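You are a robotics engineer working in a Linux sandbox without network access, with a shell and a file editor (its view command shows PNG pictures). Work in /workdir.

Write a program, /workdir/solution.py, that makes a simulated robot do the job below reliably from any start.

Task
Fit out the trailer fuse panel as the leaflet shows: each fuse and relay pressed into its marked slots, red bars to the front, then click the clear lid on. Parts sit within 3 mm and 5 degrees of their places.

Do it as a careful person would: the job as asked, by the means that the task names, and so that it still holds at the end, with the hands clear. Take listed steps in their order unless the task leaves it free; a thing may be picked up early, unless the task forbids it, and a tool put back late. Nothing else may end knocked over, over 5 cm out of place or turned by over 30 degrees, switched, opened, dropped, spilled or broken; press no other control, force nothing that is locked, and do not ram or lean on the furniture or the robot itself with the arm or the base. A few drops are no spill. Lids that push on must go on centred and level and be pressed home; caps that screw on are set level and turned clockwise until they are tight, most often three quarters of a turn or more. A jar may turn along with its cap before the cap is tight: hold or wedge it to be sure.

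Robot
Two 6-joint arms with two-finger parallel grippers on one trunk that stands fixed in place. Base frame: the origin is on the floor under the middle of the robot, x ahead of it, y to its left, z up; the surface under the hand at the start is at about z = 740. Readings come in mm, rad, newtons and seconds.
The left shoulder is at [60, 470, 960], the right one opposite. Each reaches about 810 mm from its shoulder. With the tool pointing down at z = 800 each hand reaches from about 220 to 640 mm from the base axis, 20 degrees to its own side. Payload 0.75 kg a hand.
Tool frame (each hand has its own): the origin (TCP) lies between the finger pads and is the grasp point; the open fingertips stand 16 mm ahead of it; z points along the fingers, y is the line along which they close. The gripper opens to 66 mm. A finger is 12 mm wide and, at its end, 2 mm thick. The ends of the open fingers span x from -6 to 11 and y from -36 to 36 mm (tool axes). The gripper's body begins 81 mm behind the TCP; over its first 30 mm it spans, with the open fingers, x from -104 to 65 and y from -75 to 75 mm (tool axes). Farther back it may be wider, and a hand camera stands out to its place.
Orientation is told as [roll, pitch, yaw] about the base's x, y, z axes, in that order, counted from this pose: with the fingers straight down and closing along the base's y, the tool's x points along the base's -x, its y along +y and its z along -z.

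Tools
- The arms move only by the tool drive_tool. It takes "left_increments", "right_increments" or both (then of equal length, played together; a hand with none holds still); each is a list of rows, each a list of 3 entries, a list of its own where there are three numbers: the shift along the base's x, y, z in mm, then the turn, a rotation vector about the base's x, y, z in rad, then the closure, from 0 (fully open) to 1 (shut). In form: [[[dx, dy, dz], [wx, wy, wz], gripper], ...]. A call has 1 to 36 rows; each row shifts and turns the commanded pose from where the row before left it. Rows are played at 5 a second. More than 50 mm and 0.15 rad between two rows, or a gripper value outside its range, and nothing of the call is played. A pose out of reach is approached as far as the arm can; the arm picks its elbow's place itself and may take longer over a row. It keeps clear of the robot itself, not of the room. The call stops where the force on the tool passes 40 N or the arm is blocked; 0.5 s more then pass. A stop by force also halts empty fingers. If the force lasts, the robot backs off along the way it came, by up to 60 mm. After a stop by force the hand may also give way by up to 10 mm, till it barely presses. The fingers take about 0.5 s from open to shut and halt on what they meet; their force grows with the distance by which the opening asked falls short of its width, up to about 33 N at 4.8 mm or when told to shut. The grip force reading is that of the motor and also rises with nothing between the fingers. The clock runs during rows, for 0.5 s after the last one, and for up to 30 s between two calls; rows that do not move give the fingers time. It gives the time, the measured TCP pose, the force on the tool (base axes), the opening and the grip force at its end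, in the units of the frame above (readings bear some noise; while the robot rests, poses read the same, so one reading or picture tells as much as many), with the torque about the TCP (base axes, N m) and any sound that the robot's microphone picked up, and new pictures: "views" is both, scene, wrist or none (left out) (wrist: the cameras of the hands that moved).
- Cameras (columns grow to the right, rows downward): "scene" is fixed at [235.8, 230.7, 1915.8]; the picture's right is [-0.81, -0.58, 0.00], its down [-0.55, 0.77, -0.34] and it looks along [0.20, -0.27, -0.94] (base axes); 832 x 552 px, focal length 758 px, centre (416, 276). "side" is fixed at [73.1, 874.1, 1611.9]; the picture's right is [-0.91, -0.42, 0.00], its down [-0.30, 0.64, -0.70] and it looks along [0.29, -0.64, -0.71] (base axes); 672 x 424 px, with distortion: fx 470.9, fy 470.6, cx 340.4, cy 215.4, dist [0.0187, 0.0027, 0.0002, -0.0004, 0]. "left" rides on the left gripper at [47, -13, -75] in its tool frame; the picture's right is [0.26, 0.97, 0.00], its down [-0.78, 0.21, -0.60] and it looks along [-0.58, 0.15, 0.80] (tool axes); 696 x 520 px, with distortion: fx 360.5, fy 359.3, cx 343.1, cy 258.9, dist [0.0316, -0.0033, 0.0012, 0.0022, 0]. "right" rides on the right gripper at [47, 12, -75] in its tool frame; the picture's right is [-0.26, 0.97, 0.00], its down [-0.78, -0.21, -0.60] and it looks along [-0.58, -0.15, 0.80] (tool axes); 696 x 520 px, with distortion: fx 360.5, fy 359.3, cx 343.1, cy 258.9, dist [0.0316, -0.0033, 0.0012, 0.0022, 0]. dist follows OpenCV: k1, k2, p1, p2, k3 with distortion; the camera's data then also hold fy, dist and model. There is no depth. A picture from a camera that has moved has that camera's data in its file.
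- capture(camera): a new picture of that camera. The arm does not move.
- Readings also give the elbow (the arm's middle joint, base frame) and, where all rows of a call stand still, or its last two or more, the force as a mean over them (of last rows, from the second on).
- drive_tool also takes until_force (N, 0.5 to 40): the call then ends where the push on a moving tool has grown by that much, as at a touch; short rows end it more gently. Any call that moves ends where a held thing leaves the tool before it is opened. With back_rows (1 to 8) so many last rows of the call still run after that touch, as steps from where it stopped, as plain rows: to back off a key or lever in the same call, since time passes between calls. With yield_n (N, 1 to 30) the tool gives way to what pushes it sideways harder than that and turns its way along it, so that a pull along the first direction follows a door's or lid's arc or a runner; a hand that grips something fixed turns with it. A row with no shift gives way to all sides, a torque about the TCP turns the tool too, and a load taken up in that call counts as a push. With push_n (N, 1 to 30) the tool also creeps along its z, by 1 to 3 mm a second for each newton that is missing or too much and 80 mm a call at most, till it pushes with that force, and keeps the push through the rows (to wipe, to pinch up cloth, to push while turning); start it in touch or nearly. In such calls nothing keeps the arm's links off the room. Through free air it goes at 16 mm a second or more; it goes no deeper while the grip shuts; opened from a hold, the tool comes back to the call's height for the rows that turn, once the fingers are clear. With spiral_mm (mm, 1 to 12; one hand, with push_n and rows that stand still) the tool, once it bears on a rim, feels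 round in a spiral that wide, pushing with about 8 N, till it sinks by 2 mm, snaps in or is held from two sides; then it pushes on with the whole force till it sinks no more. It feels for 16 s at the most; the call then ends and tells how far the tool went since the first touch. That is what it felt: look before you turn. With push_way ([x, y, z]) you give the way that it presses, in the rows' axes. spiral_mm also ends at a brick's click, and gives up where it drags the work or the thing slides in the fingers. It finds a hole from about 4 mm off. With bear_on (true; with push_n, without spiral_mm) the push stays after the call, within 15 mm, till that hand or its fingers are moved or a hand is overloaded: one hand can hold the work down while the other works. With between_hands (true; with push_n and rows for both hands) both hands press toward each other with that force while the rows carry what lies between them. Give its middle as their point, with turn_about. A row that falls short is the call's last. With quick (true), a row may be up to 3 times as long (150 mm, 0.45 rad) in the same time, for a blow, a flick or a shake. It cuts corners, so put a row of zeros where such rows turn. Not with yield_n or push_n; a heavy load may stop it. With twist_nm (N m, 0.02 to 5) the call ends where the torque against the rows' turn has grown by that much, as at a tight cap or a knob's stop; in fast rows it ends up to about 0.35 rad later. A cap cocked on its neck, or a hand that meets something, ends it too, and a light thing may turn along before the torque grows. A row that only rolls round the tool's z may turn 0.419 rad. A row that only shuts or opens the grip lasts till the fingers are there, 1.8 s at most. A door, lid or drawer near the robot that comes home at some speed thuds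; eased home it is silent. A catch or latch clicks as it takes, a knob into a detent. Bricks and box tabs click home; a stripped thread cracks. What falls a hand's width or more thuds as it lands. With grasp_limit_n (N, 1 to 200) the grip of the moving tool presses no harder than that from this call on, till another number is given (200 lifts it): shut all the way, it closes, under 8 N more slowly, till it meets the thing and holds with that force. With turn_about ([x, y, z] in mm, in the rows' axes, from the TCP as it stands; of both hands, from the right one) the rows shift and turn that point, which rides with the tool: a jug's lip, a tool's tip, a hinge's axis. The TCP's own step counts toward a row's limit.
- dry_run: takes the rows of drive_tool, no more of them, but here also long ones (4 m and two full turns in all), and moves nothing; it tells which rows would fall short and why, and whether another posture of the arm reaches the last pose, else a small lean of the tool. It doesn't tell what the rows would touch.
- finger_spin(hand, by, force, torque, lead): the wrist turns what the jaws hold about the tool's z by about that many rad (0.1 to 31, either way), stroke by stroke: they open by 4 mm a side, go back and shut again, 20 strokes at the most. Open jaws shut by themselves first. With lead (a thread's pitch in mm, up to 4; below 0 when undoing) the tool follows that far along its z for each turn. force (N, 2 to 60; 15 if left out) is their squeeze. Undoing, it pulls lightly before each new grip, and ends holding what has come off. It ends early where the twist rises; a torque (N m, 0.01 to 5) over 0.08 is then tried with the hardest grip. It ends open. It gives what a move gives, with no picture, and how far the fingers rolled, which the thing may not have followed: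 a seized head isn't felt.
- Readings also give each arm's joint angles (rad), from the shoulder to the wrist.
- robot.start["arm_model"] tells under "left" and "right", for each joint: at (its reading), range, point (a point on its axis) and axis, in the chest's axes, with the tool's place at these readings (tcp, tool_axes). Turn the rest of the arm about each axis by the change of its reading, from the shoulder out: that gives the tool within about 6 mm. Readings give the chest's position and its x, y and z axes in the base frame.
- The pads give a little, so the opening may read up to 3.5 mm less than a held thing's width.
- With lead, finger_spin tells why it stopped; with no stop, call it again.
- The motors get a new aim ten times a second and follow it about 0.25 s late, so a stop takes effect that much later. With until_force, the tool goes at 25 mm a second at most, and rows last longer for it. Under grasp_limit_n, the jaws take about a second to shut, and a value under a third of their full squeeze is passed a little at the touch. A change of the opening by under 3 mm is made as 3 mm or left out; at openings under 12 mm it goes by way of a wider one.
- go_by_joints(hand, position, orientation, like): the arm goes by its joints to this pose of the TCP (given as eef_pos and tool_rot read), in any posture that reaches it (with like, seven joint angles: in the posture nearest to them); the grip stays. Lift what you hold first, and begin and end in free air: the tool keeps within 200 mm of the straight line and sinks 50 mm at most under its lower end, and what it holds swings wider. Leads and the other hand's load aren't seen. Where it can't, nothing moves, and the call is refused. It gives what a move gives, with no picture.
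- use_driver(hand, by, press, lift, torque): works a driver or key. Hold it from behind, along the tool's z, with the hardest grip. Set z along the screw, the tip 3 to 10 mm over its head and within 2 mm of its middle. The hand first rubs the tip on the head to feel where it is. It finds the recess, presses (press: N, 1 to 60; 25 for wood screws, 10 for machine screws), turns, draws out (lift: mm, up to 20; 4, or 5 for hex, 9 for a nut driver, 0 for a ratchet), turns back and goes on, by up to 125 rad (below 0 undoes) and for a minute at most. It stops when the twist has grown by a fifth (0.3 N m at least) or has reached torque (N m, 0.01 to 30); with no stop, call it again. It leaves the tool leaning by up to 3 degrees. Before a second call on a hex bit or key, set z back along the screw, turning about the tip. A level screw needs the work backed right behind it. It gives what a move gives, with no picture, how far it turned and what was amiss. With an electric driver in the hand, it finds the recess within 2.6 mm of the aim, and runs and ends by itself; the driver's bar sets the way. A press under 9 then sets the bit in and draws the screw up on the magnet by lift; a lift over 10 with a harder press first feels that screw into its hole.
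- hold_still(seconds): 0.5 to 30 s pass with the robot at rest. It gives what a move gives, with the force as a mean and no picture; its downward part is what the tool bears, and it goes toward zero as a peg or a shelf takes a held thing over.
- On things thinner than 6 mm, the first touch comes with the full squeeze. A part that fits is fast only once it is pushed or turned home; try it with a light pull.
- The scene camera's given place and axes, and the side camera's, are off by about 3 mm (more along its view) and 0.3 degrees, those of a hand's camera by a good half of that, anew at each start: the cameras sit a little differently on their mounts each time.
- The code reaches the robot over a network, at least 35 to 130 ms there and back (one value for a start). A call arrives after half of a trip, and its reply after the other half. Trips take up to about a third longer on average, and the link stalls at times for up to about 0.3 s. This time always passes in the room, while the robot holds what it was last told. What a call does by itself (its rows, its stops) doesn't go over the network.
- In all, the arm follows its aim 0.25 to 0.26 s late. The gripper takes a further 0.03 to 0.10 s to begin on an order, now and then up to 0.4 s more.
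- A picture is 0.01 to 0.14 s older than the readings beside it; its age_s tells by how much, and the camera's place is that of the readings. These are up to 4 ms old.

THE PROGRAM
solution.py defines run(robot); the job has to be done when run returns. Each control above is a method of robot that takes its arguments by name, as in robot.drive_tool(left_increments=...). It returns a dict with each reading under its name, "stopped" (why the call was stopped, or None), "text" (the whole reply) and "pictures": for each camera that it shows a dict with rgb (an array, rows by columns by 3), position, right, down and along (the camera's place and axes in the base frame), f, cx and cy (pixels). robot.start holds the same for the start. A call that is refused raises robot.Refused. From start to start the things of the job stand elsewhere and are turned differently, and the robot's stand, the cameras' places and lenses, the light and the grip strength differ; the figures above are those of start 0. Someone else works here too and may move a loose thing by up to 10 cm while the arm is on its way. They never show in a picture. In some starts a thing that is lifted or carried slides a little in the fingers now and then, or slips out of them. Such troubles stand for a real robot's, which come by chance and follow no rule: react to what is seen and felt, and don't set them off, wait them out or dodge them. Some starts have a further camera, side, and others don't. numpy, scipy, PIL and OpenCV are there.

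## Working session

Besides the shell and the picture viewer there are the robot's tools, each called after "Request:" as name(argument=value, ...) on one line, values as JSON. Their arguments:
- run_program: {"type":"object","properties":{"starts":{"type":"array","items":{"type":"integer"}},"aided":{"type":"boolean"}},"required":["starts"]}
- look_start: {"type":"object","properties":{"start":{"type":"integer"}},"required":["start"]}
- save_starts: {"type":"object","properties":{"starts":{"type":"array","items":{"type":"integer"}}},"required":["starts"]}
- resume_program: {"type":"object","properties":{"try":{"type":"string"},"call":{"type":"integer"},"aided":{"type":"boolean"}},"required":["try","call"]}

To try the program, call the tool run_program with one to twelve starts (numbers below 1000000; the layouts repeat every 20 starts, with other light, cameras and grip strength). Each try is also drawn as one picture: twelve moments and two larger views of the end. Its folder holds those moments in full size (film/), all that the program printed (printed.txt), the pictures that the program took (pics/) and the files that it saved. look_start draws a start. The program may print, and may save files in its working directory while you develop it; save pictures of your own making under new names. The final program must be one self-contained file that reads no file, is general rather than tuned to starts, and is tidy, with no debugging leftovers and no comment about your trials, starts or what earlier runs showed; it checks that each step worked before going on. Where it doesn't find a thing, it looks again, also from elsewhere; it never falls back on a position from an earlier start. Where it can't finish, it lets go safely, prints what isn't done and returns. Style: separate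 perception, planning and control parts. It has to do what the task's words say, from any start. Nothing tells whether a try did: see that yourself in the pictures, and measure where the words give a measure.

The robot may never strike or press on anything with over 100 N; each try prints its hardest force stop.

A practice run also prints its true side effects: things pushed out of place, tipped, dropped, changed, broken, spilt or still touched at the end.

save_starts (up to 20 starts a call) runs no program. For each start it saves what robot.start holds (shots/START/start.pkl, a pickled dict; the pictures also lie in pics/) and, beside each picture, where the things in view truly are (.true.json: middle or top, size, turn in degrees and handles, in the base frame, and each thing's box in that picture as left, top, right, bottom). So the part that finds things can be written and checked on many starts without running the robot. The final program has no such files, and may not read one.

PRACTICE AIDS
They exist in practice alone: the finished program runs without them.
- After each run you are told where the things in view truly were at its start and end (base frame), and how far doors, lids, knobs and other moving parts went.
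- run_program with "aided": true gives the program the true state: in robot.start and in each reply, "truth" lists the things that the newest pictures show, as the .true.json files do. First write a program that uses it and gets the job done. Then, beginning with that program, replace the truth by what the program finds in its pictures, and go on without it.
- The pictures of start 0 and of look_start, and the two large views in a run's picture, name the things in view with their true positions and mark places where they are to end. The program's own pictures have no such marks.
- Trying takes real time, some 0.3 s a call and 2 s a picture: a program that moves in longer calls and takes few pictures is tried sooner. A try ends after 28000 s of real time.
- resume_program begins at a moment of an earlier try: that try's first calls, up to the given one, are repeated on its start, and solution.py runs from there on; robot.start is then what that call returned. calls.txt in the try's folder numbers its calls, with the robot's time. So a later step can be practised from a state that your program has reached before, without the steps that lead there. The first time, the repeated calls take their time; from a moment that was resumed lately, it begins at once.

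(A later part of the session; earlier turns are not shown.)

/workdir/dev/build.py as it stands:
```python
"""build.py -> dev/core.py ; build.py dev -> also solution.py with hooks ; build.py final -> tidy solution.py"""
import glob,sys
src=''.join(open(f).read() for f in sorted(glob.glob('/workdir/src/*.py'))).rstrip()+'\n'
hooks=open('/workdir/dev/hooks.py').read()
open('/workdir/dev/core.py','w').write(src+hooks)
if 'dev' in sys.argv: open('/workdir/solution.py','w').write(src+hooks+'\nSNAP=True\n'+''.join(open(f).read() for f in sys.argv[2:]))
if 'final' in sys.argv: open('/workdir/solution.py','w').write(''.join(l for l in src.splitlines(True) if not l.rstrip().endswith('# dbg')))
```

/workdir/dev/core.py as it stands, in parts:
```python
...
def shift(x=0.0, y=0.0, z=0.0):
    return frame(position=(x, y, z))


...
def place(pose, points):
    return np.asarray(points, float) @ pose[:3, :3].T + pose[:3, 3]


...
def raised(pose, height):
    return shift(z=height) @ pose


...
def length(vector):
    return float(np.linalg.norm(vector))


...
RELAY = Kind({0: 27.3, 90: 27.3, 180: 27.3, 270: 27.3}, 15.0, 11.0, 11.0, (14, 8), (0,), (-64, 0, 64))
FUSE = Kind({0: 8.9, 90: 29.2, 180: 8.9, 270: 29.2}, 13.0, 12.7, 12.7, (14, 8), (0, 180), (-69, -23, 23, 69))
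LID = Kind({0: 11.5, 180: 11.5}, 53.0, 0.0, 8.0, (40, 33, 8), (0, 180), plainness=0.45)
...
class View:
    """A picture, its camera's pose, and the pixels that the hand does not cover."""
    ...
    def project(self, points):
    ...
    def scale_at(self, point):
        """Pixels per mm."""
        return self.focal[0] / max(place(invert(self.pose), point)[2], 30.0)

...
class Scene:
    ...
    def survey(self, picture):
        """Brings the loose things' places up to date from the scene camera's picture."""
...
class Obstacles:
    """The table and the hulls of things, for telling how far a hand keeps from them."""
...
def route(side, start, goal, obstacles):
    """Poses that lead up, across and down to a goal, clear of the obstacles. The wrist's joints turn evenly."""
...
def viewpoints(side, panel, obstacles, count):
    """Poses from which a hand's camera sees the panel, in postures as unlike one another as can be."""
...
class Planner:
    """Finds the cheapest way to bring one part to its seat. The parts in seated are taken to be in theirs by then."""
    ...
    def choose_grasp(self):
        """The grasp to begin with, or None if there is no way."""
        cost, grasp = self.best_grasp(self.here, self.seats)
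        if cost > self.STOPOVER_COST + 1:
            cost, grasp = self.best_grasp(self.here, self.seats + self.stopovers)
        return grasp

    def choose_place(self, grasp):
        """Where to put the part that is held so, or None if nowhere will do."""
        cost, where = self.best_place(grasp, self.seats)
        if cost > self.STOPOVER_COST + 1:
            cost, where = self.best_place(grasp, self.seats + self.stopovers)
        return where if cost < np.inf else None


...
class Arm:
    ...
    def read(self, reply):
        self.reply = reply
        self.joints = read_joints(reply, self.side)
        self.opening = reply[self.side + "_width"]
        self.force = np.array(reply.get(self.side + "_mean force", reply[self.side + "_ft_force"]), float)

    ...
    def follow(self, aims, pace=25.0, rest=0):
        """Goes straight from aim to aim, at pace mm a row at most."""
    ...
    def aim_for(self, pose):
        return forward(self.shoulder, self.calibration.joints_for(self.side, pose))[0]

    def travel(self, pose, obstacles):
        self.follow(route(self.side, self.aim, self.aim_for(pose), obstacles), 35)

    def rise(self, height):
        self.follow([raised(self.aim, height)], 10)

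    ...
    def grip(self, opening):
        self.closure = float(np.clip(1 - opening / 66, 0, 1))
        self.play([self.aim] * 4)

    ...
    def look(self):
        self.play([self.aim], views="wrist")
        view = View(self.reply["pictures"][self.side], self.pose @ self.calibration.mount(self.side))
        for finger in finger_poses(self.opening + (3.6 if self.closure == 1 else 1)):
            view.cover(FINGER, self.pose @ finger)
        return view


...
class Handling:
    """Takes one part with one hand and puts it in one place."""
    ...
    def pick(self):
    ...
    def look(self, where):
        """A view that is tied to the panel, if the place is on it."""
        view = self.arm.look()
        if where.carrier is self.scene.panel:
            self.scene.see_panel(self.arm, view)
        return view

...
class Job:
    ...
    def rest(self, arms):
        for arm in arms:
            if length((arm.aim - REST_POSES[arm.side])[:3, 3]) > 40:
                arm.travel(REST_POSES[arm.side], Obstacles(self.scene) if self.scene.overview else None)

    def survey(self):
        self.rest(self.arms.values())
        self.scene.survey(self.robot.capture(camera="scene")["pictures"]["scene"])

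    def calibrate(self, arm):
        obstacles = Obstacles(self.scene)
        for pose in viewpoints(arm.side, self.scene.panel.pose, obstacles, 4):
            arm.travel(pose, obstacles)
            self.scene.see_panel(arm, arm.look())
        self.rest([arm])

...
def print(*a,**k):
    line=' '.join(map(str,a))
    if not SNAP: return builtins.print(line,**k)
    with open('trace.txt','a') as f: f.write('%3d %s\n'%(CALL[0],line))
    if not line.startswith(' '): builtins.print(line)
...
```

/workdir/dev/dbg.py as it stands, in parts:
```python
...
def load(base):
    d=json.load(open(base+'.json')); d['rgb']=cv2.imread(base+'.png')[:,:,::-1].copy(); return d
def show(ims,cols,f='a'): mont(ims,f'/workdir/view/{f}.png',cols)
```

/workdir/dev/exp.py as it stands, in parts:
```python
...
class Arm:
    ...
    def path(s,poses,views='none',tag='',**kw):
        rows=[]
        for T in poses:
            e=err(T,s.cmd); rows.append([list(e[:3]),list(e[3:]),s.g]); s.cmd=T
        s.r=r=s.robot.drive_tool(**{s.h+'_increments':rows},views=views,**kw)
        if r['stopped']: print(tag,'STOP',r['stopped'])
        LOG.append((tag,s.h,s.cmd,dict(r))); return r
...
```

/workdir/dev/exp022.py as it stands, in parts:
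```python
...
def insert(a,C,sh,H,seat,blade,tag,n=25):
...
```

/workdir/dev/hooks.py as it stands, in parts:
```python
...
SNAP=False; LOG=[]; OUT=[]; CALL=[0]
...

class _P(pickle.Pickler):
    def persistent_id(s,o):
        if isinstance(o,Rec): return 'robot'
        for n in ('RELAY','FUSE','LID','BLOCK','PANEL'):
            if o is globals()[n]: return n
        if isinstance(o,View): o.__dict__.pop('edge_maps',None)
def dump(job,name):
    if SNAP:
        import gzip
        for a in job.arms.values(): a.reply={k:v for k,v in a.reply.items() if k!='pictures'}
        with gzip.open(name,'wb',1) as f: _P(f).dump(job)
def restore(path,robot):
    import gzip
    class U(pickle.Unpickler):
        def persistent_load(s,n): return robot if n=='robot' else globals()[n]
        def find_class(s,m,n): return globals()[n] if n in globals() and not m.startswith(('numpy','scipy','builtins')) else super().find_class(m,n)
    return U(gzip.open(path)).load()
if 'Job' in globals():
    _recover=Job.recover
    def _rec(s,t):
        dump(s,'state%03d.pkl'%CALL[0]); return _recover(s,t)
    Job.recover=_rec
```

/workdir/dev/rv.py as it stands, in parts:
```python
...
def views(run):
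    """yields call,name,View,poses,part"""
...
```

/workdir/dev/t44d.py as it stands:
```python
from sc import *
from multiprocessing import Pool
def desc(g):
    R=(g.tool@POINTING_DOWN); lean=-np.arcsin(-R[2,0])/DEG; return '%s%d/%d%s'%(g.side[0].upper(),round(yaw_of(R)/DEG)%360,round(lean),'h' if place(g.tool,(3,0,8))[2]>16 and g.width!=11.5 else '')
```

View /workdir/view/a.png

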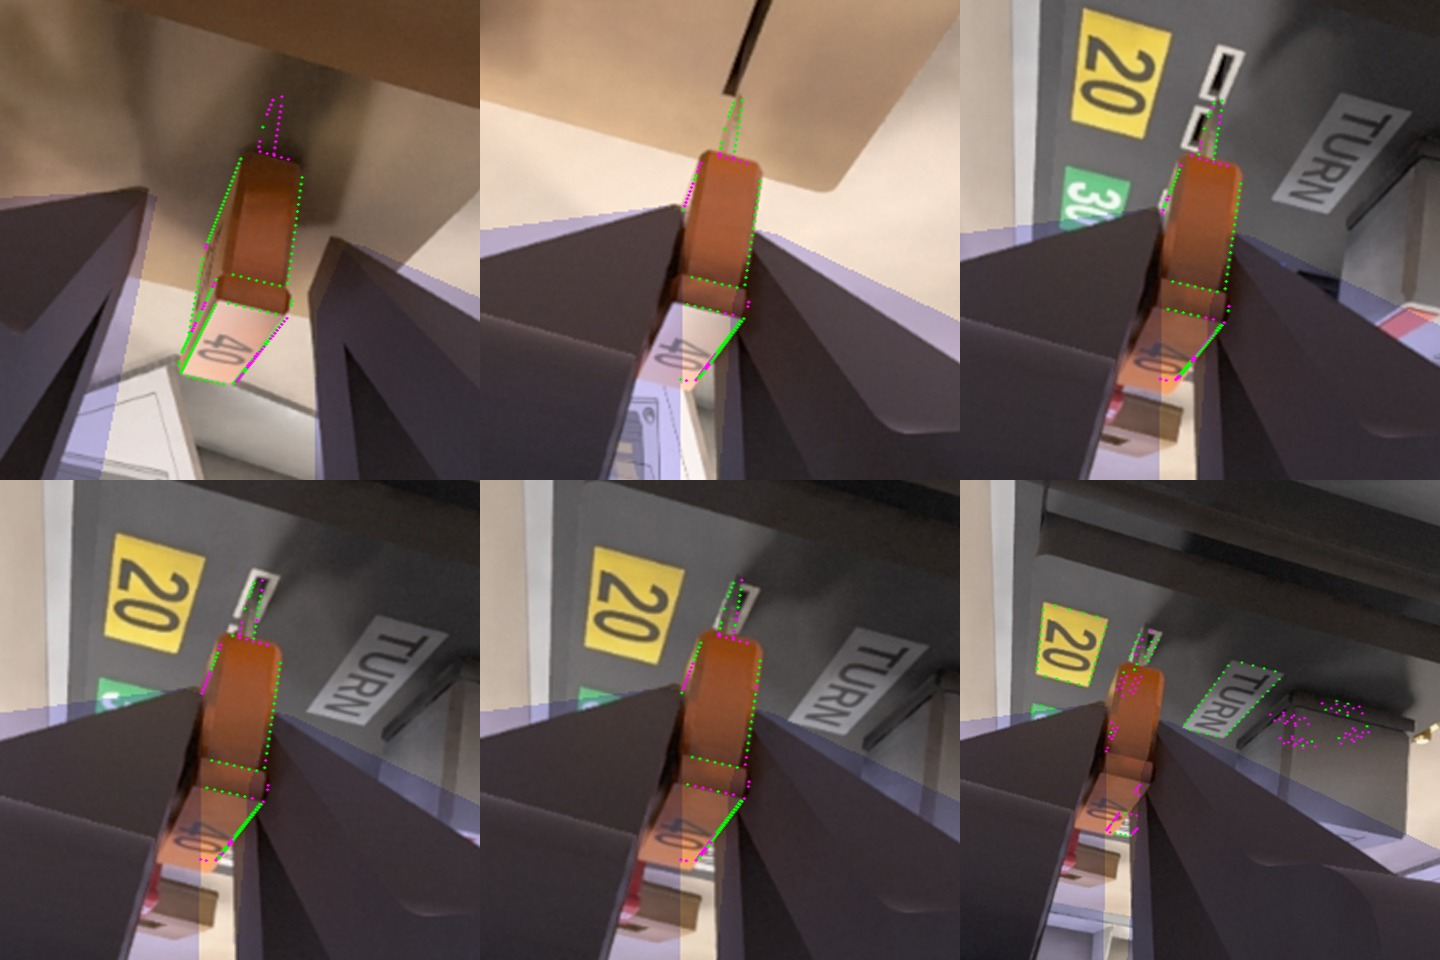

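```bash
cd /workdir && python3 - <<'E'
import re,glob
for d in sorted(glob.glob('runs/028_*')+glob.glob('runs/031_*')+glob.glob('runs/027_*')):
    try: L=open(d+'/trace.txt').read().split('\n')
    except: continue
    out=[];cur=None
    for l in L:
        if '==' in l: cur=[l.split('== the ')[1].split(' [')[0],[]]; out.append(cur)
        m=re.match(r'\s*(\d+)\s+hold (\S+) \d+ \[(.*)\]',l)
        if m and cur and float(m[2])>=.5: v=list(map(float,m[3].split())); cur[1].append(v)
        if 'left the tool' in l and cur: cur[0]+=' DROP'
    print(d[5:],' | '.join('%s:%s'%(n.split()[0][:4]+('DROP' if 'DROP' in n else ''),('%.0f,%.0f>%.0f,%.0f'%(v[0][0],v[0][2],v[-1][0],v[-1][2]) if v and max(abs(v[-1][2]),abs(v[-1][0]),abs(v[0][2]))>1.6 else '.')) for n,v in out))
E
```

```text
027_start1 TAIL:. | STOP:. | TURN:. | 50:. | 40:. | 30:. | 20:. | lid:.
027_start3 TAIL:. | STOP:. | TURN:. | 50:. | 50:.
027_start6 TAIL:. | STOP:.
027_start7 TAIL:. | STOP:. | TURN:. | 50:. | 40:. | 30:. | 20:. | lid:.
028_start0 TAIL:. | STOP:. | TURN:. | TURN:. | TURN:. | TURN:. | TURN:. | TURN:.
028_start10 TAIL:. | STOP:. | TURN:. | 50:. | 40:. | 30:. | 20:2,-2>0,0 | 20:. | 20:. | 20:. | lid:.
028_start11 TAIL:. | STOP:. | TURN:. | 50:. | 40:. | 30:. | 20:. | lidDROP:.
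028_start2 TAIL:. | STOP:. | TURN:. | 50:.
028_start3 TAIL:. | STOP:. | TURN:. | 50:. | 40:1,-2>-0,0 | 40:-2,-2>-1,-1 | 30:. | 20:-1,2>-0,0 | lid:.
028_start4 TAIL:. | STOP:. | TURN:. | 50:. | 40:. | 30:. | 20:. | 20:2,-4>0,0 | lid:.
028_start5 TAIL:. | STOP:. | TURN:. | 50:-1,-1>-2,-4 | 40:. | 30:. | 20:. | lid:. | lid:.
028_start6 TAIL:. | STOP:. | TURN:. | TURN:. | 50:. | 40:. | 30:. | 20:. | lid:-0,-0>5,1
028_start8 TAIL:. | STOP:. | TURN:. | 50:. | 40:. | 40:. | 30:. | 20:. | 20:3,-3>-0,0 | lid:.
028_start9 TAIL:. | STOP:. | TURN:. | 50:. | 50:1,0>-2,0 | 40:. | 30:-1,3>0,-0 | 30:. | 20:. | lidDROP:-4,-10>-3,-1
031_start0 TAIL:. | STOP:. | TURN:. | TURN:. | 50:. | 50:. | 40:. | 40:. | 20:. | 30:. | lid:.
031_start12 TAIL:. | STOP:. | TURN:. | 50:. | 40:0,0>0,-5 | 30:. | 20:. | lid:.
031_start13 TAIL:. | STOP:. | TURN:. | 50:. | 40:. | 40:. | 30:. | 20:. | lid:.
031_start14 TAIL:-0,0>-0,-2 | STOP:. | TURN:-0,0>-0,-2 | 50:. | 40:. | 30:. | 20:. | lid:.
031_start15 TAIL:. | STOP:. | TURN:. | 50:. | 40:. | 30:. | 20:. | lid:.
031_start16 TAIL:. | STOP:. | TURN:. | 50:. | 40:. | 30:. | 20:. | lid:-0,-3>-0,-3
031_start17 TAIL:. | STOP:. | TURN:. | 50:1,-1>5,-4 | 50:. | 40:6,-3>6,-3
031_start18 TAIL:-0,0>-1,-4 | STOP:. | TURN:0,-0>-0,-2 | 50:. | 40:. | 30:. | 20:. | lid:.
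031_start19 TAIL:. | STOP:. | TURN:0,-0>-1,-4 | 50:. | 40:. | 30:. | 20:. | lid:.
031_start2 TAIL:. | STOP:. | TURN:. | 50:. | 40:. | 30:. | 20:. | lid:.
031_start5 TAIL:. | STOP:. | TURN:-0,0>0,-3 | 50:. | 40:. | 30:. | 20:. | lid:.
```

```bash
cd /workdir && cat dev/dbg.py dev/m.py dev/sc.py dev/rv.py dev/t44.py; tail -25 runs/028_start9/trace.txt; tail -12 runs/028_start11/trace.txt
```

```text
import sys; sys.path.insert(0,'/workdir/dev')
import json, pickle, glob, os, time
import cv2, numpy as np
import core
from core import *
from m import mont
def load(base):
    d=json.load(open(base+'.json')); d['rgb']=cv2.imread(base+'.png')[:,:,::-1].copy(); return d
def show(ims,cols,f='a'): mont(ims,f'/workdir/view/{f}.png',cols)
import sys, cv2, numpy as np, os
def mont(files,out,cols=2,scale=1.0,crop=None):
    ims=[]
    for f in files:
        im=cv2.imread(f) if isinstance(f,str) else f.copy()
        if crop: im=im[crop[1]:crop[3],crop[0]:crop[2]]
        if scale!=1: im=cv2.resize(im,None,fx=scale,fy=scale,interpolation=cv2.INTER_CUBIC if scale>1 else cv2.INTER_AREA)
        im=im.copy()
        if isinstance(f,str): cv2.putText(im,os.path.basename(f)[:-4],(5,18),0,.6,(255,0,255),2)
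        ims.append(im)
    H=max(i.shape[0] for i in ims); W=max(i.shape[1] for i in ims)
    ims=[cv2.copyMakeBorder(i,0,H-i.shape[0],0,W-i.shape[1],cv2.BORDER_CONSTANT) for i in ims]
    while len(ims)%cols: ims.append(np.zeros_like(ims[0]))
    cv2.imwrite(out,np.vstack([np.hstack(ims[i:i+cols]) for i in range(0,len(ims),cols)]))
if __name__=='__main__':
    d,cols,scale=sys.argv[1],int(sys.argv[2]),float(sys.argv[3])
    crop=[int(v) for v in os.environ['CROP'].split(',')] if 'CROP' in os.environ else None
    mont([f'{d}/{n}.png' for n in sys.argv[4:]],os.environ.get('OUT','/workdir/view/a.png'),cols,scale,crop)
from dbg import *
def truths(s):
    T={}
    L=[json.load(open(f))['things'] for f in glob.glob(f'/workdir/shots/{s}/pics/*.true.json')]
    L+=[x for x in pickle.load(open(f'/workdir/runs/02{3+s//10}_start{s}/scene.pkl','rb'))[1:] if x]
    for l in L:
        for t in l: T[(t['name'],tuple(t['centre']))]=t
    return list(T.values())
def scene(s,parked=True):
    return View(pickle.load(open(f'/workdir/runs/02{3+s//10}_start{s}/scene.pkl','rb'))[0] if parked else pickle.load(open(f'/workdir/shots/{s}/start.pkl','rb'))['pictures']['scene'])
def tp(t,z=740): return shift(*t['centre'][:2],z)@turn(Z,t['yaw']*DEG)
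def lscene(s):
    S=pickle.load(open(f'/workdir/dev/scenes/{s}.pkl','rb'))
    for p,k in zip(S.parts,[RELAY]*3+[FUSE]*4+[LID]): p.kind=k
    S.blocks=dict(zip((RELAY,FUSE),S.blocks.values())); return S
_l=lscene
def lscene(s):
    S=_l(s); S.overview=scene(s); return S
_l2=lscene
def lscene(s):
    S=_l2(s)
    for p,q in zip(S.parts,make_parts()): p.hull,p.shape,p.seat=q.hull,q.shape,q.seat
    return S
from dbg import *
import re
def views(run):
    """yields call,name,View,poses,part"""
    L=pickle.load(open(f'{run}/log.pkl','rb'))
    pics=sorted(f[:-4] for f in glob.glob(f'{run}/pics/*.png') if re.search('_(left|right).png',f) and '/000_' not in f)
    calls=[e[1] for e in L if e[0]=='drive_tool' and e[2].get('views')=='wrist']
    pic=dict(zip(calls,pics)); parts={p.name:p for p in make_parts()}; starts=[]
    for l in open(f'{run}/trace.txt'):
        m=re.match(r'\s*(\d+)\s+== (.*?) (left|right)',l)
        if m: starts.append((int(m[1]),parts[m[2]]))
    for e in L:
        if e[0]!='view': continue
        _,c,name,pose,riders,poses=e[:6]
        def mk(c=c,pose=pose,riders=riders):
            v=View(load(pic[c]),pose)
            for o in riders: v.cover(FINGER,pose@o)
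            return v
        yield c,name,mk,poses,([None]+[p for k,p in starts if k<c])[-1]
NAMES={RELAY:'plug-in relay',FUSE:'maxi fuse',LID:'clear panel lid'}
MID={RELAY:7.5,FUSE:4.45,LID:29.6}
PANELS={0:(550,-30),1:(450,-80),2:(400,-80),3:(450,-30),4:(450,20),5:(450,-180),6:(500,-30),7:(400,-30),8:(400,-130),9:(450,20),10:(450,-80),11:(400,-80),12:(450,-30),13:(400,-180),14:(500,-180),15:(450,-30),16:(400,20),17:(500,-80),18:(500,-30),19:(500,-30)}
def true_part(L,c,part,pose):
    r=[e for e in L if e[0]=='drive_tool' and e[1]==c][0][3]
    mid=place(pose,(0,0,MID[part.kind]))
    T=[t for t in r.get('truth') or [] if t['name']==NAMES[part.kind]]
    if not T: return None
    t=min(T,key=lambda t:length(t['centre']-mid))
    return t if length(t['centre']-mid)<15 else None
def panel_error(run,c=None):
    L=pickle.load(open(f'{run}/log.pkl','rb')); s=int(run.split('start')[-1])%20
    P=[e[5][0] for e in L if e[0]=='view' and e[2] in('panel','survey') and (c is None or e[1]<=c)][-1]
    return shift(*PANELS[s],770)@turn(Z,-90*DEG)@invert(P)
from t44d import *
core.print=lambda *a,**k:None
def one(s):
    S=lscene(s); out='%2d '%s; t0=time.time()
    for kind in (RELAY,FUSE,LID):
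      while True:
        rest=[p for p in S.parts if p.kind is kind and not p.fast]
        if not rest: break
        part=next_part(S,rest); out+=part.name.split()[1]+':' if part is not rest[0] else ''
        for hop in range(4):
            P=Planner(S,part); g=P.choose_grasp(); pl=g and P.choose_place(g)
            if pl is None: out+='FAIL'; break
            c=P.cost(g,P.here)+P.cost(g,pl)
            out+='%s(%.1f)%s'%(desc(g),c,'r' if pl.final and pl.onward else '' if pl.final else '>' if pl.slotted else '>[%d %d]'%tuple(pl.pose[:2,3]))
            part.carrier,part.offset=pl.carrier,pl.offset
            if pl.final: break
        part.fast=True; out+=' '
    return out+' %.0fs'%(time.time()-t0)
with Pool(2) as p:
    for r in p.imap(one,eval(sys.argv[1])): print(r)
315    eased [-0.  -1.3  1.7  0.1  0.3 -0. ] [-0.1  1.1  5.8]
318    locate 0.75 145 [-1.   0.3 -1.   0.4 -0.1 -0.2]
318    left at [ 0.3  1.  -1.  -0.1 -0.4 -0.2]
320    follow the relay block 0.74 0.75 [0. 0. 0. 0. 0. 1.]
320    follow the fuse block 0.81 0.82 [-2.6 -4.9  0.   0.   0.   1. ]
320   == the lid left [  0.1   0.   62.5   0.  -20.    0. ]
325    locate 0.77 311 [ 1.2 -0.6 -0.   0.2 -0.  -0.1]
326    reach [-1.6 -2.  -0.4  0.   0.2 -0.4] [ 0.3 -1.3  1.2]
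327    reach [-1.9 -1.1  1.8  0.1  0.1 -0.3] [ 0.6 -1.   1.8]
329    locate 0.78 252 [-0.1 -0.7  0.1 -0.1 -0.1 -0. ]
329    reach [ 0.6  0.5  0.4 -0.4  0.  -0.1] [ 0.5 -0.2  2. ]
330    shut 11.2 [ 0.7 -0.5  3.6]
332    hold 0.62 178 [-4.1 -0.4 -9.5  0.2 -0.9  0. ]
332    place True [ 0.  0. -8.  0.  0.  0.]
335    hold 0.58 167 [-0.3  0.4 -0.   0.3 -0.4 -0.2]
335    panel (0.87, 59, array([-0.2,  0.3, -0.1,  0.1,  0. ,  0. ]))
335    hover [ 0.1  1.1 -2.1  0.6 -1.3  0.7]
337    hold 0.55 157 [-2.7 -0.  -0.6 -0.2 -0.8 -0.2]
337    panel (0.88, 46, array([-0.1,  0.1, -0. ,  0. ,  0. , -0. ]))
337    hover [ 3.1 -3.9  6.   0.2 -0.4  0.4]
338    !! drive_tool stopped in row 4 (left hand): the held thing left the tool; the commanded pose is now the measured one ['stopped in row 4 (left hand): the held thing left the tool; the commanded pose is now the measured one']
338 Trying again, since the left arm was stopped: stopped in row 4 (left hand): the held thing left the tool; the commanded pose is now the measured one.
343 Stopped, since the left arm was stopped: stopped in row 4 (left hand): the held thing left the tool; the commanded pose is now the measured one.
343 Not fitted: the lid.
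343    cpu 84 s
226    follow the relay block 0.75 0.75 [0. 0. 0. 0. 0. 0.]
226    follow the fuse block 0.86 0.86 [-4.9 -6.4 -0.   0.   0.   0. ]
226   == the lid right [ -1.6   0.   62.4  15.7  -0.  179.3]
231    locate 0.86 345 [-0.8 -3.9  0.2  0.1  0.1 -1.8]
233    locate 0.79 257 [-0.1 -0.5  0.4 -0.2  0.1  0.1]
233    reach [ 0.8  1.   1.4  0.2  0.1 -0.3] [-0.4  0.4  1.2]
234    shut 11.3 [0.  0.2 2.4]
236    !! drive_tool stopped in row 1 (right hand): the held thing left the tool; the commanded pose is now the measured one ['stopped in row 1 (right hand): the held thing left the tool; the commanded pose is now the measured one']
236 Trying again, since the right arm was stopped: stopped in row 1 (right hand): the held thing left the tool; the commanded pose is now the measured one.
241 Stopped, since the right arm was stopped: stopped in row 1 (right hand): the held thing left the tool; the commanded pose is now the measured one.
241 Not fitted: the lid.
241    cpu 68 s
```

```bash
cd /workdir && python3 - <<'E'
import pickle,glob,numpy as np,sys
sys.path.insert(0,'dev')
for d in sorted(glob.glob('runs/028_*')+glob.glob('runs/031_*')+glob.glob('runs/027_*')):
    try: L=pickle.load(open(d+'/log.pkl','rb'))
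    except Exception as e: continue
    tr={}
    for e in L:
        if e[0]=='capture':
            for t in e[3].get('truth') or []:
                tr.setdefault(t['name'],[]).append((e[1],np.array(t['centre'][:2]),t.get('yaw')))
    out=[]
    for n,l in tr.items():
        if n in('plug-in relay','maxi fuse'): continue
        calls=sorted(set(c for c,_,_ in l)); prev=None
        for c in calls:
            cur=[p for k,p,_ in l if k==c]
            if prev is not None:
                m=max(min(np.linalg.norm(p-q) for q in prev) for p in cur)
                if m>12: out.append((n,c,round(m)))
            prev=cur
    print(d[5:],out)
print(list(tr))
E
```

```text
027_start1 []
027_start3 [('banded short socket', 94, 66)]
027_start6 []
027_start7 [('clear panel lid', 252, 133)]
028_start0 []
028_start10 [('clear panel lid', 379, 141)]
028_start11 []
028_start2 []
028_start3 [('banded short socket', 87, 66)]
028_start4 []
028_start5 [('clear panel lid', 310, 141)]
028_start6 []
028_start8 []
028_start9 [('clear panel lid', 343, 145)]
031_start0 []
031_start12 []
031_start13 []
031_start14 [('banded short socket', 22, 66)]
031_start15 []
031_start16 []
031_start17 []
031_start18 []
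031_start19 [('banded deep socket', 52, 71)]
031_start2 []
031_start5 []
['plug-in relay', 'maxi fuse', 'clear panel lid', 'wooden relay block', 'socket holder', 'banded short socket', 'banded deep socket']
```

```bash
cd /workdir && python3 - <<'E'
s=open('dev/hooks.py').read()
i=s.index('class _P(')
s=s[:i]+'''class _P(pickle.Pickler):
    def persistent_id(s,o):
        if isinstance(o,Rec): return 'robot'
        if isinstance(o,type) and globals().get(o.__name__) is o: return o.__name__
        for n in ('RELAY','FUSE','LID','BLOCK','PANEL'):
            if o is globals()[n]: return n
    def reducer_override(s,o):
        if isinstance(o,View):
            return View,(dict(rgb=o.rgb.astype(np.uint8),f=o.focal[0],fy=o.focal[1],cx=o.centre[0],cy=o.centre[1],dist=o.lens),o.pose),dict(free=o.free,riders=o.riders)
        return NotImplemented
def dump(obj,name):
    import gzip
    try:
        for a in getattr(obj,'arms',{}).values(): a.reply={k:v for k,v in a.reply.items() if k!='pictures'}
        with gzip.open(name,'wb',1) as f: _P(f).dump(obj)
    except Exception as e: print('   dump failed',repr(e))
def restore(path,robot=None):
    import gzip
    class U(pickle.Unpickler):
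        def persistent_load(s,n): return robot if n=='robot' else globals()[n]
    return U(gzip.open(path)).load()
if 'Job' in globals():
    _recover=Job.recover
    def _rec(s,*a):
        if SNAP: dump(s,'state%03d.pkl'%CALL[0])
        return _recover(s,*a)
    Job.recover=_rec
'''
open('dev/hooks.py','w').write(s)
E
cat > dev/x_drop.py <<'E'

def _run(robot):
    job=Job(robot); S=job.scene; rnd=np.random.default_rng(int(abs(robot.start['left_eef_pos'][0]*10)))
    job.survey()
    for arm in job.arms.values(): job.calibrate(arm)
    for k,part in enumerate(S.parts):
        try:
            job.survey(); before=S.overview
            P=Planner(S,part); g=P.choose_grasp()
            if g is None: continue
            print('  ==',part.name,g.side,[0])
            arm=job.arms[g.side]; H=Handling(S,arm,P,g); H.pick()
            where=P.choose_place(g); goal=where.pose@g.tool
            way=route(g.side,arm.aim,arm.aim_for(raised(goal,60)),P.obstacles)
            n=rnd.integers(0,13)
            if n: arm.follow(way[:n],35)
            if n>10: arm.follow([raised(arm.aim,-rnd.uniform(10,35))])
            last=part.pose
            arm.grip(g.width+14)
            part.carrier,part.offset=None,None
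            job.rest([arm])
            r=robot.capture(camera='scene'); after=View(r['pictures']['scene'],before.pose)
            T=[t for t in r['truth'] if t['name']=={RELAY:'plug-in relay',FUSE:'maxi fuse',LID:'clear panel lid'}[part.kind]]
            known=[place(p.pose,(0,0,6)) for p in S.parts if p.offset is not None]+getattr(job,'gone',[])
            t=max(T,key=lambda t:min([length(np.array(t['centre'])-q) for q in known] or [0]) if part.kind is not LID else 0)
            job.gone=getattr(job,'gone',[])+[np.array(t['centre'])]
            print('   dropped',n,last[:3,3],t)
            O=Obstacles(S); views=[]
            tgt=np.array(t['centre'])+rnd.normal(0,5,3)+(0,0,20 if part.kind is LID else 0)
            for pose in viewpoints(g.side,shift(*tgt)@shift(40 if g.side=='left' else -40),O,3):
                arm.travel(pose,O); views.append(arm.look())
            dump(dict(scene=S,part=part,last=last,before=before,after=after,views=views,truth=t),'drop%d.pkl'%k)
        except Trouble as e:
            print('   trouble',e); part.carrier,part.offset=None,None
            for arm in job.arms.values(): arm.grip(50); arm.rise(50)
E
python3 dev/build.py dev dev/x_drop.py
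```

```text
(no output)
```

Request:
run_program(starts=[21,24,27,32], aided=true)

```text
start 21: the program ran to its end; ended at 495 s after 198 calls; force stops 0; side effects: none; picture: runs/032_start21/film.png
truly, at the start (base frame, mm): plug-in relay middle [423.0, -262.0, 767.0], turned -1.0 degrees; plug-in relay middle [487.0, -263.0, 767.0], turned -91.0 degrees; plug-in relay middle [359.0, -261.0, 767.0], turned 179.0 degrees; maxi fuse middle [373.0, 85.0, 765.0], turned -79.0 degrees; maxi fuse middle [283.0, 68.0, 765.0], turned -79.0 degrees; maxi fuse middle [418.0, 94.0, 765.0], turned -79.0 degrees; maxi fuse middle [328.0, 76.0, 765.0], turned -79.0 degrees; clear panel lid middle [321.0, -119.0, 770.0], turned -106.0 degrees; wooden relay block middle [423.0, -262.0, 750.0], turned -91.0 degrees; wooden fuse block middle [351.0, 81.0, 750.0], turned -79.0 degrees; fuse panel leaflet middle [719.0, -148.0, 873.0], turned -94.0 degrees; banded short socket middle [360.0, 335.0, 759.0], turned -61.0 degrees; banded short socket middle [435.0, 330.0, 759.0], turned -77.0 degrees; banded deep socket middle [520.0, 330.0, 778.0], turned -109.0 degrees; banded short socket middle [370.0, 400.0, 759.0], turned -135.0 degrees; banded short socket middle [445.0, 395.0, 759.0], turned -93.0 degrees
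truly, at the end (base frame, mm): plug-in relay middle [571.0, -119.0, 754.0], turned -46.0 degrees; plug-in relay middle [370.0, -211.0, 754.0], turned 149.0 degrees; plug-in relay middle [454.0, -204.0, 754.0], turned -116.0 degrees; maxi fuse middle [411.0, 26.0, 749.0], turned -176.0 degrees; maxi fuse middle [370.0, -22.0, 744.0], turned -87.0 degrees; maxi fuse middle [454.0, -99.0, 774.0], turned -94.0 degrees; maxi fuse middle [325.0, 53.0, 764.0], turned -91.0 degrees; clear panel lid middle [334.0, -118.0, 784.0], turned -104.0 degrees; wooden fuse block middle [339.0, 61.0, 750.0], turned -77.0 degrees; wooden relay block middle [415.0, -267.0, 750.0], turned -90.0 degrees; banded short socket middle [370.0, 400.0, 759.0], turned -135.0 degrees; banded short socket middle [360.0, 335.0, 759.0], turned -61.0 degrees; banded short socket middle [445.0, 395.0, 759.0], turned -93.0 degrees; socket holder middle [460.0, 620.0, 753.0], turned -90.0 degrees; banded short socket middle [435.0, 330.0, 759.0], turned -77.0 degrees; fuse panel leaflet middle [719.0, -148.0, 873.0], turned -94.0 degrees

start 24: the program ran to its end; ended at 479 s after 193 calls; force stops 0; side effects: none; picture: runs/032_start24/film.png
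truly, at the start (base frame, mm): plug-in relay middle [370.0, -179.0, 767.0], turned -19.0 degrees; plug-in relay middle [431.0, -199.0, 767.0], turned -109.0 degrees; plug-in relay middle [310.0, -158.0, 767.0], turned 161.0 degrees; maxi fuse middle [435.0, 228.0, 765.0], turned -51.0 degrees; maxi fuse middle [364.0, 171.0, 765.0], turned -51.0 degrees; maxi fuse middle [471.0, 257.0, 765.0], turned -51.0 degrees; maxi fuse middle [400.0, 199.0, 765.0], turned -51.0 degrees; clear panel lid middle [292.0, 3.0, 770.0], turned -90.0 degrees; wooden relay block middle [370.0, -179.0, 750.0], turned -109.0 degrees; wooden fuse block middle [417.0, 214.0, 750.0], turned -51.0 degrees; fuse panel leaflet middle [673.0, -107.0, 873.0], turned -81.0 degrees; banded short socket middle [360.0, 435.0, 759.0], turned -61.0 degrees; banded short socket middle [435.0, 430.0, 759.0], turned -77.0 degrees; banded deep socket middle [520.0, 430.0, 778.0], turned -109.0 degrees
truly, at the end (base frame, mm): plug-in relay middle [536.0, -236.0, 754.0], turned 26.0 degrees; plug-in relay middle [443.0, -150.0, 759.0], turned -103.0 degrees; plug-in relay middle [436.0, -30.0, 784.0], turned -91.0 degrees; maxi fuse middle [467.0, 153.0, 744.0], turned 36.0 degrees; maxi fuse middle [389.0, 94.0, 756.0], turned -92.0 degrees; maxi fuse middle [542.0, 44.0, 752.0], turned -105.0 degrees; maxi fuse middle [357.0, 52.0, 757.0], turned 142.0 degrees; clear panel lid middle [411.0, 36.0, 792.0], turned -94.0 degrees; wooden fuse block middle [403.0, 225.0, 750.0], turned -52.0 degrees; fuse panel leaflet middle [673.0, -107.0, 873.0], turned -81.0 degrees; wooden relay block middle [366.0, -185.0, 750.0], turned -108.0 degrees; banded short socket middle [435.0, 430.0, 759.0], turned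 -77.0 degrees; banded deep socket middle [520.0, 430.0, 778.0], turned -109.0 degrees; banded short socket middle [360.0, 435.0, 759.0], turned -61.0 degrees; banded short socket middle [445.0, 495.0, 759.0], turned -93.0 degrees; banded deep socket middle [530.0, 500.0, 778.0], turned -125.0 degrees

start 27: the program ran to its end; ended at 469 s after 193 calls; force stops 0; side effects: none; picture: runs/032_start27/film.png
truly, at the start (base frame, mm): plug-in relay middle [313.0, -245.0, 767.0], turned 23.0 degrees; plug-in relay middle [372.0, -220.0, 767.0], turned -67.0 degrees; plug-in relay middle [254.0, -270.0, 767.0], turned -157.0 degrees; maxi fuse middle [442.0, 161.0, 765.0], turned -71.0 degrees; maxi fuse middle [355.0, 131.0, 765.0], turned -71.0 degrees; maxi fuse middle [486.0, 176.0, 765.0], turned -71.0 degrees; maxi fuse middle [399.0, 146.0, 765.0], turned -71.0 degrees; clear panel lid middle [266.0, -20.0, 770.0], turned -89.0 degrees; wooden relay block middle [313.0, -245.0, 750.0], turned -67.0 degrees; wooden fuse block middle [421.0, 154.0, 750.0], turned -71.0 degrees; fuse panel leaflet middle [648.0, 81.0, 873.0], turned -91.0 degrees
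truly, at the end (base frame, mm): plug-in relay middle [497.0, -287.0, 754.0], turned 86.0 degrees; plug-in relay middle [288.0, -175.0, 754.0], turned 83.0 degrees; plug-in relay middle [399.0, -81.0, 790.0], turned -89.0 degrees; maxi fuse middle [445.0, 174.0, 764.0], turned -55.0 degrees; maxi fuse middle [335.0, -21.0, 747.0], turned -175.0 degrees; maxi fuse middle [400.0, 26.0, 774.0], turned 50.0 degrees; maxi fuse middle [408.0, -30.0, 774.0], turned -175.0 degrees; clear panel lid middle [366.0, -44.0, 794.0], turned -89.0 degrees; wooden fuse block middle [407.0, 166.0, 750.0], turned -71.0 degrees; banded short socket middle [320.0, 450.0, 759.0], turned -135.0 degrees; wooden relay block middle [305.0, -252.0, 750.0], turned -68.0 degrees; banded short socket middle [310.0, 385.0, 759.0], turned -61.0 degrees; fuse panel leaflet middle [648.0, 81.0, 873.0], turned -91.0 degrees; banded short socket middle [395.0, 445.0, 759.0], turned -93.0 degrees; banded short socket middle [385.0, 380.0, 759.0], turned -77.0 degrees; banded deep socket middle [480.0, 450.0, 778.0], turned -125.0 degrees

start 32: the program ran to its end; ended at 478 s after 192 calls; force stops 0; side effects: none; picture: runs/032_start32/film.png
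truly, at the start (base frame, mm): plug-in relay middle [384.0, -253.0, 767.0], turned 23.0 degrees; plug-in relay middle [443.0, -227.0, 767.0], turned -67.0 degrees; plug-in relay middle [325.0, -278.0, 767.0], turned -157.0 degrees; maxi fuse middle [374.0, 188.0, 765.0], turned -95.0 degrees; maxi fuse middle [283.0, 196.0, 765.0], turned -95.0 degrees; maxi fuse middle [420.0, 184.0, 765.0], turned -95.0 degrees; maxi fuse middle [328.0, 192.0, 765.0], turned -95.0 degrees; clear panel lid middle [317.0, -27.0, 770.0], turned -89.0 degrees; wooden fuse block middle [351.0, 190.0, 750.0], turned -95.0 degrees; wooden relay block middle [384.0, -253.0, 750.0], turned -67.0 degrees; fuse panel leaflet middle [678.0, 22.0, 873.0], turned -87.0 degrees; banded short socket middle [360.0, 385.0, 759.0], turned -61.0 degrees; banded short socket middle [435.0, 380.0, 759.0], turned -77.0 degrees; banded deep socket middle [520.0, 380.0, 778.0], turned -109.0 degrees; banded short socket middle [370.0, 450.0, 759.0], turned -135.0 degrees; banded short socket middle [445.0, 445.0, 759.0], turned -93.0 degrees
truly, at the end (base frame, mm): plug-in relay middle [421.0, -6.0, 784.0], turned 11.0 degrees; plug-in relay middle [569.0, -78.0, 754.0], turned -63.0 degrees; plug-in relay middle [511.0, -269.0, 754.0], turned -163.0 degrees; maxi fuse middle [472.0, 96.0, 744.0], turned -87.0 degrees; maxi fuse middle [553.0, 31.0, 744.0], turned 101.0 degrees; maxi fuse middle [557.0, -36.0, 744.0], turned -41.0 degrees; maxi fuse middle [366.0, -138.0, 744.0], turned 16.0 degrees; clear panel lid middle [410.0, -55.0, 790.0], turned -72.0 degrees; wooden relay block middle [376.0, -257.0, 750.0], turned -67.0 degrees; fuse panel leaflet middle [678.0, 22.0, 873.0], turned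 -87.0 degrees; wooden fuse block middle [335.0, 199.0, 750.0], turned -95.0 degrees; banded short socket middle [370.0, 450.0, 759.0], turned -135.0 degrees; banded short socket middle [360.0, 385.0, 759.0], turned -61.0 degrees; banded short socket middle [445.0, 445.0, 759.0], turned -93.0 degrees; banded short socket middle [435.0, 380.0, 759.0], turned -77.0 degrees; socket holder middle [460.0, 670.0, 753.0], turned -90.0 degrees
```

```bash
cd /workdir && grep -h dropped runs/032_*/trace.txt | cut -c1-330 | head -12; cat > dev/t60.py <<'E'
from dbg import *
ims=[]
for s in sys.argv[1:]:
  for k in range(8):
    try: D=restore(f'runs/032_start{s}/drop{k}.pkl')
    except Exception as e: print(s,k,e); continue
    c=np.array(D['truth']['centre']); lid=k==7
    for v in [D['after'],*D['views'][:1]]:
        p=v.project(c); r=(120 if lid else 45)*v.scale_at(c); z=90/r
        ims.append(cv2.warpAffine(v.rgb[:,:,::-1].astype(np.uint8),np.array([[z,0,90-p[0]*z],[0,z,90-p[1]*z]]),(180,180),flags=cv2.INTER_CUBIC))
show(ims,8)
E
python3 dev/t60.py 21 24 27 32
```

```text
 35    dropped 5 [ 412.3 -204.2  878.7] {'name': 'plug-in relay', 'centre': [457.0, -210.0, 754.0], 'size': [28.0, 28.0, 37.0], 'yaw': -109.0, 'tilt': 90, 'foot_top_z': [740.0, 768.0]}
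 56    dropped 6 [ 473.6 -158.6  870.9] {'name': 'plug-in relay', 'centre': [366.0, -211.0, 754.0], 'size': [28.0, 28.0, 37.0], 'yaw': 168.0, 'tilt': 90, 'foot_top_z': [740.0, 768.0]}
 79    dropped 1 [ 411.6 -274.9  868.4] {'name': 'plug-in relay', 'centre': [571.0, -119.0, 754.0], 'size': [28.0, 28.0, 37.0], 'yaw': -46.0, 'tilt': 90, 'foot_top_z': [740.0, 768.0]}
103    dropped 1 [330.7  68.8 852.7] {'name': 'maxi fuse', 'centre': [334.0, 66.0, 764.0], 'size': [29.0, 9.0, 34.0], 'yaw': -92.0, 'tilt': 88, 'foot_top_z': [759.0, 769.0]}
129    dropped 12 [ 429.5 -100.8  822.9] {'name': 'maxi fuse', 'centre': [454.0, -99.0, 774.0], 'size': [29.0, 9.0, 34.0], 'yaw': -94.0, 'tilt': 88, 'foot_top_z': [769.0, 779.0]}
150    dropped 7 [391.1 -36.4 866.7] {'name': 'maxi fuse', 'centre': [370.0, -22.0, 744.0], 'size': [29.0, 9.0, 34.0], 'yaw': -87.0, 'tilt': 88, 'foot_top_z': [739.0, 749.0]}
171    dropped 2 [376.7  52.3 862.9] {'name': 'maxi fuse', 'centre': [411.0, 26.0, 749.0], 'size': [29.0, 9.0, 34.0], 'yaw': -176.0, 'tilt': 104, 'foot_top_z': [740.0, 757.0]}
192    dropped 2 [ 333.1 -123.1  840.2] {'name': 'clear panel lid', 'centre': [334.0, -118.0, 784.0], 'size': [168.0, 96.0, 60.0], 'yaw': -104.0, 'tilt': 15, 'foot_top_z': [740.0, 829.0]}
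 35    dropped 10 [473.2 -31.  833. ] {'name': 'plug-in relay', 'centre': [436.0, -33.0, 784.0], 'size': [28.0, 28.0, 37.0], 'yaw': -88.0, 'tilt': 90, 'foot_top_z': [770.0, 798.0]}
 57    dropped 3 [ 444.4 -149.6  871.5] {'name': 'plug-in relay', 'centre': [443.0, -150.0, 759.0], 'size': [28.0, 28.0, 37.0], 'yaw': -103.0, 'tilt': 0, 'foot_top_z': [740.0, 777.0]}
 78    dropped 6 [437.2 -32.9 865.1] {'name': 'plug-in relay', 'centre': [536.0, -236.0, 754.0], 'size': [28.0, 28.0, 37.0], 'yaw': 26.0, 'tilt': 90, 'foot_top_z': [740.0, 768.0]}
 99    dropped 7 [419.8  29.5 880.6] {'name': 'maxi fuse', 'centre': [369.0, 51.0, 757.0], 'size': [29.0, 9.0, 34.0], 'yaw': 147.0, 'tilt': 180, 'foot_top_z': [740.0, 774.0]}
```

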